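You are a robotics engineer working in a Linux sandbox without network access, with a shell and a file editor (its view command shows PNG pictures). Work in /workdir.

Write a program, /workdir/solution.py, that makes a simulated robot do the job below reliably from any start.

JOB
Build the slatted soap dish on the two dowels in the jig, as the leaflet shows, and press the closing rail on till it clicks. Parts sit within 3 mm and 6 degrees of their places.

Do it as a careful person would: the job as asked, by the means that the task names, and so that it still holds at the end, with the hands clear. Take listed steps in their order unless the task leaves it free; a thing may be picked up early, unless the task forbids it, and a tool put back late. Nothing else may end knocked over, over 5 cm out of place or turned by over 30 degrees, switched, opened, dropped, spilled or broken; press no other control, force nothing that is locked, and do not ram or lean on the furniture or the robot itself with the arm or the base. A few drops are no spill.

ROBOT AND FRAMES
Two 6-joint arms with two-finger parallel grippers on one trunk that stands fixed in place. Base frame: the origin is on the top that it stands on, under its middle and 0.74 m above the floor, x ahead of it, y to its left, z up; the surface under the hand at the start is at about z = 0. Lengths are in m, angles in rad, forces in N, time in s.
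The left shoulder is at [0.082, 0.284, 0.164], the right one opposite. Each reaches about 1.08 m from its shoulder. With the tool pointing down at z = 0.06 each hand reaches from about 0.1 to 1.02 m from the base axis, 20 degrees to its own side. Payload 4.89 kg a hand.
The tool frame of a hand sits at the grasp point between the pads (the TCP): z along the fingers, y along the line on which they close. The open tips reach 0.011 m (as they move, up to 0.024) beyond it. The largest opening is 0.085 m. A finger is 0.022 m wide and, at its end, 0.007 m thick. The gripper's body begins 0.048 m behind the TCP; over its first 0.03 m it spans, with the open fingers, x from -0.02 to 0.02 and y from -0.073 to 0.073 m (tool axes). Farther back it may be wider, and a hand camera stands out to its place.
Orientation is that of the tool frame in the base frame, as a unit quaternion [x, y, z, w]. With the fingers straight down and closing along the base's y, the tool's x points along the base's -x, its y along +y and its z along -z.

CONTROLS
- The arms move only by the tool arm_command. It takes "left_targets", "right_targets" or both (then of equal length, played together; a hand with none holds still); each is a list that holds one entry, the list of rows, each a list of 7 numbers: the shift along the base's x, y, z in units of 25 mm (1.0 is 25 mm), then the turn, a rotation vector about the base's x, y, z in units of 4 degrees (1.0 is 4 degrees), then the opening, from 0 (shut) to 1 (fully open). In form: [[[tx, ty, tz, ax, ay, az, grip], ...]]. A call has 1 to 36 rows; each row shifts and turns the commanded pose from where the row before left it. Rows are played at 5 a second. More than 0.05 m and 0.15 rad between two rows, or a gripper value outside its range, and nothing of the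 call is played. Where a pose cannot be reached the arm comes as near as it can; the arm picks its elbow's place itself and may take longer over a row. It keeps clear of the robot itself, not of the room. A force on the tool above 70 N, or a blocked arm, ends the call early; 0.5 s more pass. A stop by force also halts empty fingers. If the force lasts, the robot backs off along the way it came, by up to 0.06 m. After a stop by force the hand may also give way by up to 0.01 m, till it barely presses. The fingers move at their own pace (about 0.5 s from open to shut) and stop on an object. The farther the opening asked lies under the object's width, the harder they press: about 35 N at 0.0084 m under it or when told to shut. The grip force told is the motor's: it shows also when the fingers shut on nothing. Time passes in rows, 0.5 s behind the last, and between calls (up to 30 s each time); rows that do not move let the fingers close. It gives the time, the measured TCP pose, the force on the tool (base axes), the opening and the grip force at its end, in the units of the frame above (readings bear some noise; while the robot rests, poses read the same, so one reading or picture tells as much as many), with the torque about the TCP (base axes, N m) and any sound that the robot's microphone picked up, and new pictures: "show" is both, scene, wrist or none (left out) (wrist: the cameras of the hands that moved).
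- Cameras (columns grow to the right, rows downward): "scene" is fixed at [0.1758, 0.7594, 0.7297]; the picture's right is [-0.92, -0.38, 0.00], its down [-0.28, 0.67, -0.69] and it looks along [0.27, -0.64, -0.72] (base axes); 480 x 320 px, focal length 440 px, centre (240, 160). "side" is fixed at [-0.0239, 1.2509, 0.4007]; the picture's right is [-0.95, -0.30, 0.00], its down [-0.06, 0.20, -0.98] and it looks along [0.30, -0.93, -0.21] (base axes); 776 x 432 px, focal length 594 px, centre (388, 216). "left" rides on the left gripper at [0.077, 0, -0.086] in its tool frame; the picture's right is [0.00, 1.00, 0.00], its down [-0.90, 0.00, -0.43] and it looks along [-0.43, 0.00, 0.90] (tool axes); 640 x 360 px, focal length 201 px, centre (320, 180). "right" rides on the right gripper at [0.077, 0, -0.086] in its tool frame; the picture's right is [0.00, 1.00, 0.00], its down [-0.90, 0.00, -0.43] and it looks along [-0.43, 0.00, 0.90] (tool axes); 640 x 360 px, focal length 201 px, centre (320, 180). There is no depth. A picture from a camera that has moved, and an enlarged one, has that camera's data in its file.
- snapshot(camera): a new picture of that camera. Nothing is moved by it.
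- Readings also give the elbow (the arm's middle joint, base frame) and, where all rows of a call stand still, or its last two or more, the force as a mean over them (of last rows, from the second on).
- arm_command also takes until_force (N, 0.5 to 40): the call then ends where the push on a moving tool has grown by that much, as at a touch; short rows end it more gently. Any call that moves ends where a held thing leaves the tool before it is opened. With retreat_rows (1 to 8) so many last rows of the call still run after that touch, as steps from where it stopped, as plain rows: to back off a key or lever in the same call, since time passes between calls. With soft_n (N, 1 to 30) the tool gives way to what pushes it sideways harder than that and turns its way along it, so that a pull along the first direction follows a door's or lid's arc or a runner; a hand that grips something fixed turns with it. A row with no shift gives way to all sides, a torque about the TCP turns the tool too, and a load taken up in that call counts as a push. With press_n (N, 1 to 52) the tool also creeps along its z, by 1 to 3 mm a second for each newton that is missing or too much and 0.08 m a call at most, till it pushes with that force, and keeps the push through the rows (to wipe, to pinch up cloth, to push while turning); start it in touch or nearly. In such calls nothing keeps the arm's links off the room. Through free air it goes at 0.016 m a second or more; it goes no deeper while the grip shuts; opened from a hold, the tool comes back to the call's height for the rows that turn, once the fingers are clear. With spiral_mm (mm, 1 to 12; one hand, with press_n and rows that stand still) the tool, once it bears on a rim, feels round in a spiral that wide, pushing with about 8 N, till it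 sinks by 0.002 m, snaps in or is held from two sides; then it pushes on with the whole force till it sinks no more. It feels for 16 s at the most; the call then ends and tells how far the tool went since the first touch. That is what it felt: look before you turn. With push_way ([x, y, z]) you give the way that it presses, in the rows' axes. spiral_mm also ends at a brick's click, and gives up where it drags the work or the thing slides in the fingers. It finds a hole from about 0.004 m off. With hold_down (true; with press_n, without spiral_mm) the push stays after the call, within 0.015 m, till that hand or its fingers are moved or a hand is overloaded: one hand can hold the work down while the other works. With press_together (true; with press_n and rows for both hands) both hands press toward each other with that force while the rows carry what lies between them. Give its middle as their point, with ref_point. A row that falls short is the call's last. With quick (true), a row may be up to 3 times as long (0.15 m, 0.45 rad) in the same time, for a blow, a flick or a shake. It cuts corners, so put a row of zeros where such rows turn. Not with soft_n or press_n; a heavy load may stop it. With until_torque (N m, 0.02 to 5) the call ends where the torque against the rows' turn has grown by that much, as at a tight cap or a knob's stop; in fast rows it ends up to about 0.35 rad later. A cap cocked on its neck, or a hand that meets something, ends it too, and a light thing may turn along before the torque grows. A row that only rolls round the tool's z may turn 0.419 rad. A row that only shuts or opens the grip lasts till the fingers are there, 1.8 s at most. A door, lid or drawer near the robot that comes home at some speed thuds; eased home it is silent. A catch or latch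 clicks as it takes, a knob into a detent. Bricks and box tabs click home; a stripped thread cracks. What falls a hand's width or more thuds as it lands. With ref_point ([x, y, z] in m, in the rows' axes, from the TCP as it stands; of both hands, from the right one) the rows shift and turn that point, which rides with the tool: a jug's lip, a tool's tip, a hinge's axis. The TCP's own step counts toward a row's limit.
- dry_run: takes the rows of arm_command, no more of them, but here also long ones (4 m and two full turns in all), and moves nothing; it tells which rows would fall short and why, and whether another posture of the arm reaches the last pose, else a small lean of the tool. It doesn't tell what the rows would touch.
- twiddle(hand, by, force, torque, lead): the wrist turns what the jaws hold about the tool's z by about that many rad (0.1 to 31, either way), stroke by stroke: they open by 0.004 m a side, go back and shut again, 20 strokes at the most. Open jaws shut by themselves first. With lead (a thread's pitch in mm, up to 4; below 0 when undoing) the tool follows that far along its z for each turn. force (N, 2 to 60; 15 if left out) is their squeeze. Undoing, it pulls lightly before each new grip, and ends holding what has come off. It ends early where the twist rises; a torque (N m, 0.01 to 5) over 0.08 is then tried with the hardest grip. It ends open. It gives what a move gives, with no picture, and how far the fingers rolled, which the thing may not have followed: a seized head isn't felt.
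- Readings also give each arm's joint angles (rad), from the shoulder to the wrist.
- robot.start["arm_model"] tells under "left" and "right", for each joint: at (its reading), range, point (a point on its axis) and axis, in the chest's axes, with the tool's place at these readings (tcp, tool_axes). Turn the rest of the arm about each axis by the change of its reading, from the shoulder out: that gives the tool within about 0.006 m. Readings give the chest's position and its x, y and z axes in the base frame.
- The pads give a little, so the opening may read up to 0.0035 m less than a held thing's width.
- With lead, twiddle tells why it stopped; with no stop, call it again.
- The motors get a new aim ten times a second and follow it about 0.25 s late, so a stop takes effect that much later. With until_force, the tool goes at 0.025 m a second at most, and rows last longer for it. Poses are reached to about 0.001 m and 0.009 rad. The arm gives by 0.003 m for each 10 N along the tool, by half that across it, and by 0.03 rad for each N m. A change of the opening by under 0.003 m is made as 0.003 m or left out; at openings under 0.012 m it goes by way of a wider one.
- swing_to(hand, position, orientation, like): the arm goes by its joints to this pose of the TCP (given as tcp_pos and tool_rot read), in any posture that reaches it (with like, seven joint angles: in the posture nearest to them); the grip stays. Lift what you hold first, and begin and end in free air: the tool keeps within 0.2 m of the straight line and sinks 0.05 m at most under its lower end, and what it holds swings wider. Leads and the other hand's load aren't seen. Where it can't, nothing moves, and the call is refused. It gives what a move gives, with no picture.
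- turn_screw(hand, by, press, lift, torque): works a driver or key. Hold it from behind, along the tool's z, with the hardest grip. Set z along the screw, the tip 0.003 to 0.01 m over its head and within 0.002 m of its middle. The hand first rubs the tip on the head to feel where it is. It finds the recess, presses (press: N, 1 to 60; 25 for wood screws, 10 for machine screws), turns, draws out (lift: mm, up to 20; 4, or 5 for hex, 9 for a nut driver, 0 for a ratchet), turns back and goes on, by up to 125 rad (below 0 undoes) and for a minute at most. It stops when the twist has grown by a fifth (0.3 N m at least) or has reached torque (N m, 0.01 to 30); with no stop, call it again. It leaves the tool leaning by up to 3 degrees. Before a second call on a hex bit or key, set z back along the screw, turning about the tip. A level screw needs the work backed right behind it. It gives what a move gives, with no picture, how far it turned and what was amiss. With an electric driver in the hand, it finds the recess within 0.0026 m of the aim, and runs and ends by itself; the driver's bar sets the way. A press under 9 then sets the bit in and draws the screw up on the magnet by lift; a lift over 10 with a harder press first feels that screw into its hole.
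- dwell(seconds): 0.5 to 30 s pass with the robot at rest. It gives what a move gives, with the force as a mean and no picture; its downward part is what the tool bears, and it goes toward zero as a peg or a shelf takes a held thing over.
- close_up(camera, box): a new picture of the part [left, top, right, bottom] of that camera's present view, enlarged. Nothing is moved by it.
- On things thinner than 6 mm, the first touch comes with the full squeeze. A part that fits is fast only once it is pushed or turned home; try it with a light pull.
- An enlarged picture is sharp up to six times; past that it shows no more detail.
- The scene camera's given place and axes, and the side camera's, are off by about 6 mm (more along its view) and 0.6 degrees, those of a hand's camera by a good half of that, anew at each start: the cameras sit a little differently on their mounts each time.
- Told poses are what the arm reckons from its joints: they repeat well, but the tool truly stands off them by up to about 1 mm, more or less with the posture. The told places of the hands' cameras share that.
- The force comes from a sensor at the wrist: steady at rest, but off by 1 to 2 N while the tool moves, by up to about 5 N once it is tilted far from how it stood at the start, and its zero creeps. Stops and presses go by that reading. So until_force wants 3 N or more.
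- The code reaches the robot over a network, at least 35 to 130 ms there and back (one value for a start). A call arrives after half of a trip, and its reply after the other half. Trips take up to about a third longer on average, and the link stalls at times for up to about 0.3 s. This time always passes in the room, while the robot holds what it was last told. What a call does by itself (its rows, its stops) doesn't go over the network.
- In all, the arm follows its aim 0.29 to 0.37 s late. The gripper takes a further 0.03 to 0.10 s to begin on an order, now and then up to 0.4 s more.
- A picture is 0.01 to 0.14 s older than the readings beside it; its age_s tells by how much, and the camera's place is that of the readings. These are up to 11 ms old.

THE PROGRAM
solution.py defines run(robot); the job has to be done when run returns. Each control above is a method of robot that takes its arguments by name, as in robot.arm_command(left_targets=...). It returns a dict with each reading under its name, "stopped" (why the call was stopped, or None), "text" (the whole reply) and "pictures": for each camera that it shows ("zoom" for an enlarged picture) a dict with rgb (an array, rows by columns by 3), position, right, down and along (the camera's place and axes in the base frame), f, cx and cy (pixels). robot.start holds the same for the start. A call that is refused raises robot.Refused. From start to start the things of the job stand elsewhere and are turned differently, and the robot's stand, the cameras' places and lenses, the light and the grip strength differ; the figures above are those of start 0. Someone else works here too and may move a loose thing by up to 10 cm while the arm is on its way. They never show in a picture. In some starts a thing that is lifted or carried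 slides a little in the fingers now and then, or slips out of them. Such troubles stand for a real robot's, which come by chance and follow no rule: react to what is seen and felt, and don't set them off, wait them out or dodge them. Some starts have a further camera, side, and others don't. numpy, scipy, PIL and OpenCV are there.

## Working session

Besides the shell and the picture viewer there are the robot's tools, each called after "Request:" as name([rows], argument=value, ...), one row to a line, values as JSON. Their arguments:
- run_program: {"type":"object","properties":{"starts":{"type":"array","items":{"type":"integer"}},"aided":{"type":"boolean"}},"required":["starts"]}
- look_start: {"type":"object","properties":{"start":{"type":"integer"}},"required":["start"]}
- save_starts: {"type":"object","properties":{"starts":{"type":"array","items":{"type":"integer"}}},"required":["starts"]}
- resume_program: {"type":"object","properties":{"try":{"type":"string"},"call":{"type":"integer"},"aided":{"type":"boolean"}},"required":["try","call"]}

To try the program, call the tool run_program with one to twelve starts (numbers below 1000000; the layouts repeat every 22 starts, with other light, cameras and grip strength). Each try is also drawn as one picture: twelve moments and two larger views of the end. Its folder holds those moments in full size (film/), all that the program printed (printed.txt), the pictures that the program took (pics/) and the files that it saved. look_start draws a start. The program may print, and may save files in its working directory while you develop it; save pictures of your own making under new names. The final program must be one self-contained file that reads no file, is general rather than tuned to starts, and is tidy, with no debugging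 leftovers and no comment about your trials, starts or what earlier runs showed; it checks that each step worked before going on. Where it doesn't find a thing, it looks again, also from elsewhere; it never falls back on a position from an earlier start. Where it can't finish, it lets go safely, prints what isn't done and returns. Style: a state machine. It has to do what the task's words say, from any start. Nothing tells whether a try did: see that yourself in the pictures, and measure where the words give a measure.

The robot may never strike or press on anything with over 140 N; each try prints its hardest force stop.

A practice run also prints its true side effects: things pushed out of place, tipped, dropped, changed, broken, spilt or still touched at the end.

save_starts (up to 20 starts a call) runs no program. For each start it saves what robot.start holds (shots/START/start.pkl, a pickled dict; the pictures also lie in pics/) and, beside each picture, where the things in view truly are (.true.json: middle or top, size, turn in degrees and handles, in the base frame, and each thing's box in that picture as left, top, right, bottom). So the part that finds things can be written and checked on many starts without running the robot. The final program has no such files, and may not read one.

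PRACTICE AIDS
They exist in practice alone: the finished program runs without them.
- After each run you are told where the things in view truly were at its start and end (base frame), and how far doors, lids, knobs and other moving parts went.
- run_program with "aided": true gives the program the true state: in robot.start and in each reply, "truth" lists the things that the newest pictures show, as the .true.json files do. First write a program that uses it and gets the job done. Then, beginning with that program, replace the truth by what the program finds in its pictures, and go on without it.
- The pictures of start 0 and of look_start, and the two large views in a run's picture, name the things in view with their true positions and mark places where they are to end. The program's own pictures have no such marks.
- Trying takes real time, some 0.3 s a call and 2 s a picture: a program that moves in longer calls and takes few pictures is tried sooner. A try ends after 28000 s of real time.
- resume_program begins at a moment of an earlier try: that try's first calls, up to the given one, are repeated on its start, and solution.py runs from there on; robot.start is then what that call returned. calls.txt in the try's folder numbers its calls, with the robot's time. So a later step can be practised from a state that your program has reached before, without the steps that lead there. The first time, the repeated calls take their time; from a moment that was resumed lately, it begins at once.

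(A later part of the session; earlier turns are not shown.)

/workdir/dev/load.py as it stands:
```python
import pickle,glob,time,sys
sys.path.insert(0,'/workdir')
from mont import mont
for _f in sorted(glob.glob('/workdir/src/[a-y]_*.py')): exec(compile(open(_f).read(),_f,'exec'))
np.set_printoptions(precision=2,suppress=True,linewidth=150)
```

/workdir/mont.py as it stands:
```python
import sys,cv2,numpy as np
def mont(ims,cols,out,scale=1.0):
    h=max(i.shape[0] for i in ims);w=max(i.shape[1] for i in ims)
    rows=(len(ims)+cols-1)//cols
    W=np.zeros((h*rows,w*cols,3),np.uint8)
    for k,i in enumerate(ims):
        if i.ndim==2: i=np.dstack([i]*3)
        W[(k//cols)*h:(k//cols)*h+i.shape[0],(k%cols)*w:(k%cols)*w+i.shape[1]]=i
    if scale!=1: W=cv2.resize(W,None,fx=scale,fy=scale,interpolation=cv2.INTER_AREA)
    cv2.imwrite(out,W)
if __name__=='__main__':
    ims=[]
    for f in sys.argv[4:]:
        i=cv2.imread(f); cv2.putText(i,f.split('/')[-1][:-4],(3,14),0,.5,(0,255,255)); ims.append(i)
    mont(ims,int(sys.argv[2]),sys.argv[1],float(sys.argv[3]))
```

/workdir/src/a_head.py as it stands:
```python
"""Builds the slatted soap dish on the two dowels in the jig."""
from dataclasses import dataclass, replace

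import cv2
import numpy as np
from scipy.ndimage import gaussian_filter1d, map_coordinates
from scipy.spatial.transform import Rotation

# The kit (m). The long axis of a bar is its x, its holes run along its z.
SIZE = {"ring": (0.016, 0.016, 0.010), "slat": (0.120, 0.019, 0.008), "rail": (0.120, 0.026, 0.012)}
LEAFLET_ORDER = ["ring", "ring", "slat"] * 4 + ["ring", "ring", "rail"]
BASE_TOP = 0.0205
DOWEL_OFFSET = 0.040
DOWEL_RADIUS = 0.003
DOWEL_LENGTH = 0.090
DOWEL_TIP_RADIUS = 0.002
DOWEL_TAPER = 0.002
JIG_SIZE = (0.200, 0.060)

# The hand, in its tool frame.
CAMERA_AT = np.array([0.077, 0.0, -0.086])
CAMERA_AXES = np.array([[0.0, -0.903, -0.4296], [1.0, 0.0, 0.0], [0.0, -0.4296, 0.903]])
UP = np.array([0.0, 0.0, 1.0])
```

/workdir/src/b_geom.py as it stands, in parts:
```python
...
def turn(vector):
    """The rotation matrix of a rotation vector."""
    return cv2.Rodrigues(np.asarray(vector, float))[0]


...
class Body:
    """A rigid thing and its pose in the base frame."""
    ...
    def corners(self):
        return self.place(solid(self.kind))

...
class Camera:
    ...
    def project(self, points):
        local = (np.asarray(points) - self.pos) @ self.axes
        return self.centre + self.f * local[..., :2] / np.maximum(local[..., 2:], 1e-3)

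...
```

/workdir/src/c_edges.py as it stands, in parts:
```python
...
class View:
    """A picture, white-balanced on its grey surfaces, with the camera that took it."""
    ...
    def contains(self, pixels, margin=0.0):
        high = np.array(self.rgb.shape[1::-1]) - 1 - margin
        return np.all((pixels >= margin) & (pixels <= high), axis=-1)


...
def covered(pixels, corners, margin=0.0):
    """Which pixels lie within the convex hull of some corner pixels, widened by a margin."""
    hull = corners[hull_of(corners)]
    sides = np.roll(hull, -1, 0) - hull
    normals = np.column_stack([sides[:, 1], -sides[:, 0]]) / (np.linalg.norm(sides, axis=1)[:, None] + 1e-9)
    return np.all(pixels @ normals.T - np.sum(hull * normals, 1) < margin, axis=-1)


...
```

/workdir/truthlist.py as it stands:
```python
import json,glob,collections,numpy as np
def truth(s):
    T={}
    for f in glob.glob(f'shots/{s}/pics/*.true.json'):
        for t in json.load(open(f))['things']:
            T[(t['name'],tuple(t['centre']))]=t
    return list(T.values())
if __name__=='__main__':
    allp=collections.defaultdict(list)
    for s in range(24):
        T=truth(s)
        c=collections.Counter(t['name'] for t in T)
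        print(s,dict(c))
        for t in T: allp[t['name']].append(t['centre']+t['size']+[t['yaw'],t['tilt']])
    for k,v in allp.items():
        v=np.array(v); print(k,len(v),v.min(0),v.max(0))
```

```bash
cd /workdir; sed -i 's/^BASE_TOP = .*/BASE_TOP = 0.0188/; s/^DOWEL_LENGTH = .*/DOWEL_LENGTH = 0.0922/' src/a_head.py
cat > dev/t_col.py <<'E'
exec(open('dev/load.py').read())
from truthlist import truth
import collections
S=collections.defaultdict(list)
for s in range(12):
    L=pickle.load(open(f'runs/009_start{s}/log.pkl','rb'))
    T=truth(s if s else 22)
    for l in L:
        if l['tag']!='survey': continue
        v=View(l['pic'],np.zeros(6))
        for t in T:
            k=t['name'].split()[-1]
            if k not in SIZE: continue
            b=Body(k,np.array(t['centre']),turn([0,0,np.radians(t['yaw'])]))
            px=v.camera.project(b.corners())
            if not v.contains(px,10).all(): continue
            b=fit(b,[v],trace_part,ON_TABLE,(.01,.006,.003,.002))
            px=v.camera.project(b.corners())
            g=np.stack(np.meshgrid(np.arange(640),np.arange(360)),-1).astype(float)
            m=covered(g,px,-1.); o=covered(g,px,7)&~covered(g,px,4)
            if m.sum()<5: continue
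            S[k].append([b.support,np.median(v.warmth[m]),np.median(v.yellowness[m]),np.median(v.rgb[m][:,2])/np.median(v.rgb[o][:,2]),np.percentile(v.rgb[m][:,2],90)/np.median(v.rgb[o][:,2]),np.median(v.rgb[m][:,0]),np.median(v.warmth[o]),np.median(v.rgb[o][:,2])])
print('support warmth yellow blue/bg blue90/bg red bgwarm bgblue')
for k,a in S.items():
    a=np.array(a); print(k,len(a)); print(np.percentile(a,[0,3,50,97,100],axis=0))
E
python3 dev/t_col.py
```

```text
support warmth yellow blue/bg blue90/bg red bgwarm bgblue
ring 130
[[ 0.33  0.06  0.18  0.27  0.37  0.37 -0.01  0.79]
 [ 0.67  0.06  0.21  0.33  0.39  0.41 -0.    0.87]
 [ 1.    0.09  0.28  0.43  0.48  0.55  0.    1.02]
 [ 1.    0.11  0.32  0.49  0.52  0.7   0.02  1.19]
 [ 1.    0.13  0.35  0.51  0.9   0.87  0.02  1.39]]
rail 9
[[0.58 0.24 0.28 0.49 0.55 1.04 0.   0.84]
 [0.58 0.24 0.29 0.49 0.55 1.04 0.   0.84]
 [0.81 0.27 0.29 0.52 0.58 1.09 0.   0.87]
 [1.   0.29 0.29 0.57 0.64 1.38 0.02 1.14]
 [1.   0.29 0.29 0.58 0.64 1.42 0.02 1.17]]
slat 40
[[ 0.51  0.16  0.52  0.8   0.91  1.19 -0.    0.77]
 [ 0.55  0.16  0.52  0.81  0.91  1.26 -0.    0.83]
 [ 0.94  0.17  0.54  0.86  0.99  1.51  0.01  0.98]
 [ 1.    0.18  0.56  0.93  1.07  1.95  0.02  1.26]
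 [ 1.    0.19  0.57  0.94  1.08  1.96  0.02  1.3 ]]
```

```bash
cd /workdir && ls -la . src dev runs && cat src/a_head.py src/b_geom.py src/c_edges.py
```

```text
.:
total 52
drwxr-xr-x  8 agent agent 4096 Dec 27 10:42 .
drwxr-xr-x 22 root  root  4096 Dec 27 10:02 ..
drwxr-xr-x  2 agent agent 4096 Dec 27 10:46 dev
-rw-r--r--  1 agent agent  690 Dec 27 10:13 mont.py
drwxr-xr-x  2 agent agent 4096 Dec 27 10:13 pics
-rw-r--r--  1 agent agent 1160 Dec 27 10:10 plotlay.py
drwxr-xr-x 21 agent agent 4096 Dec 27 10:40 runs
drwxr-xr-x 26 agent agent 4096 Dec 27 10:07 shots
-rw-r--r--  1 agent agent 4030 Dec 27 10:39 solution.py
drwxr-xr-x  2 agent agent 4096 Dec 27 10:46 src
drwxr-xr-x  3 agent agent 4096 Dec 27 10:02 start0
-rw-r--r--  1 agent agent  599 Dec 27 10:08 truthlist.py

dev:
total 68
drwxr-xr-x 2 agent agent 4096 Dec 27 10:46 .
drwxr-xr-x 8 agent agent 4096 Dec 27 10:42 ..
-rw-r--r-- 1 agent agent 3592 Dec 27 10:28 cases.py
-rw-r--r-- 1 agent agent  983 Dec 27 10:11 e1.py
-rw-r--r-- 1 agent agent 1654 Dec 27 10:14 e2.py
-rw-r--r-- 1 agent agent 1420 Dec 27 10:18 e3.py
-rw-r--r-- 1 agent agent  624 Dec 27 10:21 e4.py
-rw-r--r-- 1 agent agent 1908 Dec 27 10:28 e5.py
-rw-r--r-- 1 agent agent 3445 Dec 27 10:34 e6.py
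-rw-r--r-- 1 agent agent 1953 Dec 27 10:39 e7.py
-rw-r--r-- 1 agent agent 2077 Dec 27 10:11 lib0.py
-rw-r--r-- 1 agent agent  238 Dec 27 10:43 load.py
-rw-r--r-- 1 agent agent 1400 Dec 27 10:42 t_cal.py
-rw-r--r-- 1 agent agent 1319 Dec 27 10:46 t_col.py
-rw-r--r-- 1 agent agent 1003 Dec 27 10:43 t_shape.py
-rw-r--r-- 1 agent agent 1429 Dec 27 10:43 t_shape2.py
-rw-r--r-- 1 agent agent 1430 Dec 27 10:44 t_shape3.py

runs:
total 84
drwxr-xr-x 21 agent agent 4096 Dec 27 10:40 .
drwxr-xr-x  8 agent agent 4096 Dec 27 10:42 ..
drwxr-xr-x  4 agent agent 4096 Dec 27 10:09 003_start0
drwxr-xr-x  4 agent agent 4096 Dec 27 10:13 004_start0
drwxr-xr-x  4 agent agent 4096 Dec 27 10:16 005_start0
drwxr-xr-x  4 agent agent 4096 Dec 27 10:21 006_start6
drwxr-xr-x  4 agent agent 4096 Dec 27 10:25 007_start6
drwxr-xr-x  4 agent agent 4096 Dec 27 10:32 008_start6
drwxr-xr-x  4 agent agent 4096 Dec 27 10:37 009_start0
drwxr-xr-x  4 agent agent 4096 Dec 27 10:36 009_start1
drwxr-xr-x  4 agent agent 4096 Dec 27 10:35 009_start10
drwxr-xr-x  4 agent agent 4096 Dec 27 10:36 009_start11
drwxr-xr-x  4 agent agent 4096 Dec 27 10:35 009_start2
drwxr-xr-x  4 agent agent 4096 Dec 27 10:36 009_start3
drwxr-xr-x  4 agent agent 4096 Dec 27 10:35 009_start4
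drwxr-xr-x  4 agent agent 4096 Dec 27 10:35 009_start5
drwxr-xr-x  4 agent agent 4096 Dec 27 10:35 009_start6
drwxr-xr-x  4 agent agent 4096 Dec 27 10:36 009_start7
drwxr-xr-x  4 agent agent 4096 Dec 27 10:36 009_start8
drwxr-xr-x  4 agent agent 4096 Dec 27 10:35 009_start9
drwxr-xr-x  4 agent agent 4096 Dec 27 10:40 010_start8

src:
total 28
drwxr-xr-x 2 agent agent 4096 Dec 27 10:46 .
drwxr-xr-x 8 agent agent 4096 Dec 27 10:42 ..
-rw-r--r-- 1 agent agent  842 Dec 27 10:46 a_head.py
-rw-r--r-- 1 agent agent 3298 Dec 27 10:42 b_geom.py
-rw-r--r-- 1 agent agent 8740 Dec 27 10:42 c_edges.py
"""Builds the slatted soap dish on the two dowels in the jig."""
from dataclasses import dataclass, replace

import cv2
import numpy as np
from scipy.ndimage import gaussian_filter1d, map_coordinates
from scipy.spatial.transform import Rotation

# The kit (m). The long axis of a bar is its x, its holes run along its z.
SIZE = {"ring": (0.016, 0.016, 0.010), "slat": (0.120, 0.019, 0.008), "rail": (0.120, 0.026, 0.012)}
LEAFLET_ORDER = ["ring", "ring", "slat"] * 4 + ["ring", "ring", "rail"]
BASE_TOP = 0.0188
DOWEL_OFFSET = 0.040
DOWEL_RADIUS = 0.003
DOWEL_LENGTH = 0.0922
DOWEL_TIP_RADIUS = 0.002
DOWEL_TAPER = 0.002
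JIG_SIZE = (0.200, 0.060)

# The hand, in its tool frame.
CAMERA_AT = np.array([0.077, 0.0, -0.086])
CAMERA_AXES = np.array([[0.0, -0.903, -0.4296], [1.0, 0.0, 0.0], [0.0, -0.4296, 0.903]])
UP = np.array([0.0, 0.0, 1.0])


# ---------------------------------------------------------------- geometry

def turn(vector):
    """The rotation matrix of a rotation vector."""
    return cv2.Rodrigues(np.asarray(vector, float))[0]


def turn_between(new, old):
    """The rotation vector that carries one orientation into another."""
    return Rotation.from_matrix(new @ old.T).as_rotvec()


def heading(yaw):
    return np.array([np.cos(yaw), np.sin(yaw), 0.0])


def wrap(angle, centre=0.0, period=2 * np.pi):
    """The equivalent of an angle that lies nearest to centre."""
    return centre + (angle - centre + period / 2) % period - period / 2


def circle(radius, z, count=40):
    a = np.linspace(0, 2 * np.pi, count, endpoint=False)
    return np.column_stack([radius * np.cos(a), radius * np.sin(a), np.full(count, z)])


def box(size):
    return np.array([[x, y, z] for x in (-0.5, 0.5) for y in (-0.5, 0.5) for z in (-0.5, 0.5)]) * size


def solid(kind):
    """The corners of a part's convex shape, about its middle."""
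    length, width, height = SIZE[kind]
    if kind == "ring":
        return np.vstack([circle(width / 2, -height / 2), circle(width / 2, height / 2)])
    return box((length, width, height))


def dowel_solid(side, start=0.0):
    """A dowel from the height start up, about the middle of the base rail's top."""
    rims = [circle(DOWEL_RADIUS, start), circle(DOWEL_RADIUS, DOWEL_LENGTH - DOWEL_TAPER),
            circle(DOWEL_TIP_RADIUS, DOWEL_LENGTH)]
    return np.vstack(rims) + [side * DOWEL_OFFSET, 0, 0]


@dataclass
class Body:
    """A rigid thing and its pose in the base frame."""
    kind: str
    pos: np.ndarray
    rot: np.ndarray
    support: float = 0.0

    @property
    def yaw(self):
        axis = self.rot[:, 1] if abs(self.rot[2, 0]) > 0.7 else self.rot[:, 0]
        return np.arctan2(axis[1], axis[0])

    def place(self, points):
        return np.asarray(points) @ self.rot.T + self.pos

    def corners(self):
        return self.place(solid(self.kind))

    def moved(self, step):
        """The body shifted by step[:3] and turned about its middle by step[3:]."""
        return replace(self, pos=self.pos + step[:3], rot=turn(step[3:]) @ self.rot)


@dataclass
class Camera:
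    """A pinhole camera; the columns of axes are the picture's right, down and along."""
    pos: np.ndarray
    axes: np.ndarray
    f: float
    centre: np.ndarray

    def corrected(self, mount):
        """The camera shifted by mount[:3] and turned by mount[3:], both in its own axes."""
        return replace(self, pos=self.pos + self.axes @ mount[:3], axes=self.axes @ turn(mount[3:]))

    def project(self, points):
        local = (np.asarray(points) - self.pos) @ self.axes
        return self.centre + self.f * local[..., :2] / np.maximum(local[..., 2:], 1e-3)

    def on_plane(self, pixels, z):
        """Where the lines of sight through the pixels meet the level plane at height z."""
        xy = (np.asarray(pixels, float) - self.centre) / self.f
        rays = np.concatenate([xy, np.ones_like(xy[..., :1])], -1) @ self.axes.T
        return self.pos + rays * (z - self.pos[2]) / np.minimum(rays[..., 2:], -1e-3)

    def scale(self, point):
        """Pixels to the metre at a point."""
        return self.f / max((point - self.pos) @ self.axes[:, 2], 1e-3)


# ---------------------------------------------------------------- outlines in pictures

class View:
    """A picture, white-balanced on its grey surfaces, with the camera that took it."""

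    def __init__(self, picture, mount):
        axes = np.column_stack([picture["right"], picture["down"], picture["along"]])
        self.told = Camera(np.array(picture["position"], float), Rotation.from_matrix(axes).as_matrix(),
                           picture["f"], np.array([picture["cx"], picture["cy"]]) - 0.5)
        self.camera = self.told.corrected(mount)
        rgb = cv2.GaussianBlur(picture["rgb"].astype(np.float32), (0, 0), 0.7)
        sample = rgb[::4, ::4].reshape(-1, 3)
        grey = sample[(np.ptp(sample, axis=1) < 0.25 * sample.max(1)) & (sample.min(1) > 50)]
        white = np.median(grey, axis=0) if len(grey) > 100 else np.full(3, 128.0, np.float32)
        self.rgb = rgb / white
        red, green, blue = cv2.split(self.rgb)
        self.warmth = (red - blue) / (red + green + blue + 0.15)
        self.darkness = -0.25 * np.log(blue + 0.25)
        self.yellowness = (green - blue) / np.maximum(red - blue, 0.02)

    def contrast(self, kind):
        """An image in which a thing of this kind is brighter than what lies round it."""
        return self.darkness if kind == "ring" else self.warmth

    def contains(self, pixels, margin=0.0):
        high = np.array(self.rgb.shape[1::-1]) - 1 - margin
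        return np.all((pixels >= margin) & (pixels <= high), axis=-1)


def sample(image, pixels):
    return map_coordinates(image, [pixels[..., 1], pixels[..., 0]], order=1, mode="nearest")


def hull_of(pixels):
    return cv2.convexHull(pixels.astype(np.float32), returnPoints=False)[:, 0]


def covered(pixels, corners, margin=0.0):
    """Which pixels lie within the convex hull of some corner pixels, widened by a margin."""
    hull = corners[hull_of(corners)]
    sides = np.roll(hull, -1, 0) - hull
    normals = np.column_stack([sides[:, 1], -sides[:, 0]]) / (np.linalg.norm(sides, axis=1)[:, None] + 1e-9)
    return np.all(pixels @ normals.T - np.sum(hull * normals, 1) < margin, axis=-1)


def silhouette(camera, body, corners):
    """Evenly spaced points (body frame) on a convex solid's outline, and its outward normals in the picture."""
    pixels = camera.project(body.place(corners))
    first = hull_of(pixels)
    second = np.roll(first, -1)
    sides = pixels[second] - pixels[first]
    lengths = np.linalg.norm(sides, axis=1) + 1e-9
    ends = np.cumsum(lengths)
    count = int(np.clip(ends[-1] / 2.5, 24, 300))
    along = (np.arange(count) + 0.5) / count * ends[-1]
    side = np.searchsorted(ends, along)
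    share = (1 - (ends[side] - along) / lengths[side])[:, None]
    normals = np.column_stack([sides[side, 1], -sides[side, 0]]) / lengths[side, None]
    return corners[first[side]] * (1 - share) + corners[second[side]] * share, normals


@dataclass
class Edges:
    """Points of a body's outline, each with the edge that was found for it in a picture."""
    points: np.ndarray
    normals: np.ndarray
    found: np.ndarray
    clear: np.ndarray

    def misfit(self, camera, body):
        """How far the outline lies outside the edges, in metres."""
        gaps = np.sum((camera.project(body.place(self.points)) - self.found) * self.normals, 1)
        return gaps / camera.scale(body.pos)


def find_edges(image, camera, body, points, normals, reach):
    """Looks along each normal, as far as reach (m), for the step from the thing to its background."""
    pixels = camera.project(body.place(points))
    span = max(reach * camera.scale(body.pos), 2.0)
    offsets = np.arange(-np.ceil(span) - 3, np.ceil(span) + 3.1, 0.5)
    lines = pixels[:, None] + offsets[None, :, None] * normals[:, None]
    tangents = normals[:, None, ::-1] * [1, -1]
    profiles = np.mean([sample(image, lines + t * tangents) for t in (-1.2, 0.0, 1.2)], axis=0)
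    slopes = -2 * gaussian_filter1d(profiles, 1.6, axis=1, order=1, mode="nearest")
    preference = np.where(np.abs(offsets) <= span, 1 - 0.5 * (offsets / span) ** 2, 0)
    best = np.clip(np.argmax(slopes * preference, axis=1), 1, len(offsets) - 2)
    before, peak, after = (slopes[np.arange(len(best)), best + k] for k in (-1, 0, 1))
    shift = np.clip(0.5 * (before - after) / np.minimum(before - 2 * peak + after, -1e-9), -1, 1)
    found = pixels + (offsets[best] + 0.5 * shift)[:, None] * normals
    return Edges(points, normals, found, peak > 0.008)


def solve(residuals, count, tolerance, prior):
    """Robust least squares over count small parameters, which prior (1 / their spread) holds near zero."""
    x = np.zeros(count)
    base = residuals(x)
    jacobian = np.column_stack([(residuals(step) - base) / 1e-5 for step in np.eye(count) * 1e-5])
    for _ in range(5):
        gaps = base + jacobian @ x
        weights = 1 / (1 + (gaps / tolerance) ** 2) ** 2 / tolerance ** 2
        normal = jacobian.T @ (jacobian * weights[:, None]) + np.diag(np.square(prior))
        x = -np.linalg.solve(normal, jacobian.T @ (weights * base))
    return x


def trace_part(view, part, reach, shown=None):
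    """The edges of a part; shown tells which points (base frame) nothing hides."""
    points, normals = silhouette(view.camera, part, solid(part.kind))
    keep = view.contains(view.camera.project(part.place(points)), 2)
    if shown is not None:
        keep &= shown(part.place(points))
    return find_edges(view.contrast(part.kind), view.camera, part, points[keep], normals[keep], reach)


def trace_jig(view, jig, reach, start=None):
    """The edges of the base rail and its dowels, or, given a start height, of the dowels from there up."""
    camera = view.camera
    rail = box((*SIZE["rail"][:2], 0.001)) - 0.0005 * UP
    solids = [rail, dowel_solid(-1, start or 0.0), dowel_solid(1, start or 0.0)]
    margin = 0.002 * camera.scale(jig.pos)
    points, normals = [], []
    for corners in solids if start is None else solids[1:]:
        rim, outward = silhouette(camera, jig, corners)
        pixels = camera.project(jig.place(rim))
        keep = view.contains(pixels, 2)
        if start is not None:
            keep &= rim[:, 2] > start + 1e-4
        for other in solids:
            if other is not corners:
                keep &= ~covered(pixels, camera.project(jig.place(other)), margin)
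        points.append(rim[keep])
        normals.append(outward[keep])
    return find_edges(view.warmth, camera, jig, np.vstack(points), np.vstack(normals), reach)


def fit(body, views, trace, freedom, reaches):
    """Fits a body's pose to its edges in the views.

    The rows of freedom are the motions (shift, turn) that are open to it, each as large as
    it is likely to be. The result's support is the share of its outline that the edges bear out.
    """
    freedom = np.asarray(freedom, float)
    sizes = np.linalg.norm(freedom, axis=1)
    ways = freedom / sizes[:, None]
    pixel = 1 / min(view.camera.scale(body.pos) for view in views)
    for reach in reaches:
        edges = [(view.camera, trace(view, body, reach)) for view in views]
        if sum(e.clear.sum() for _, e in edges) < 10:
            return replace(body, support=0.0)

        def residuals(x):
            trial = body.moved(x @ ways)
            return np.concatenate([e.misfit(camera, trial)[e.clear] for camera, e in edges])

        body = body.moved(solve(residuals, len(ways), max(reach / 2.5, 0.6 * pixel), 1 / sizes) @ ways)
    near = [e.clear & (np.abs(e.misfit(camera, body)) < max(0.0004, pixel)) for camera, e in edges]
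    return replace(body, support=float(np.concatenate(near).mean()))


ANY_WAY = np.diag([0.01, 0.01, 0.01, 0.05, 0.05, 0.2])
UPRIGHT = ANY_WAY[[0, 1, 2, 5]]
ON_TABLE = ANY_WAY[[0, 1, 5]]


def calibrate(views, jig):
    """Finds how the camera sits on its mount, and the jig's pose, from views of the jig from several sides."""
    seen = []
    for view in views:
        own = fit(jig, [view], trace_jig, UPRIGHT, (0.012, 0.008, 0.004, 0.002))
        own = fit(own, [view], trace_jig, ANY_WAY, (0.002, 0.001, 0.0007))
        if own.support > 0.6:
            seen.append((view.told, trace_jig(view, own, 0.0007)))
    if len(seen) < 5:
        return np.zeros(6), replace(jig, support=0.0)
    mount = np.zeros(6)
    for tolerance in (0.01, 0.003, 0.001, 0.0005, 0.0004):

        def residuals(x):
            trial = jig.moved(x[6:])
            return np.concatenate([e.misfit(told.corrected(mount + x[:6]), trial)[e.clear] for told, e in seen])

        step = solve(residuals, 12, tolerance, np.full(12, 20.0))
        mount, jig = mount + step[:6], jig.moved(step[6:])
    return mount, replace(jig, support=float(np.mean(np.abs(residuals(np.zeros(12))) < 0.0005)))
```

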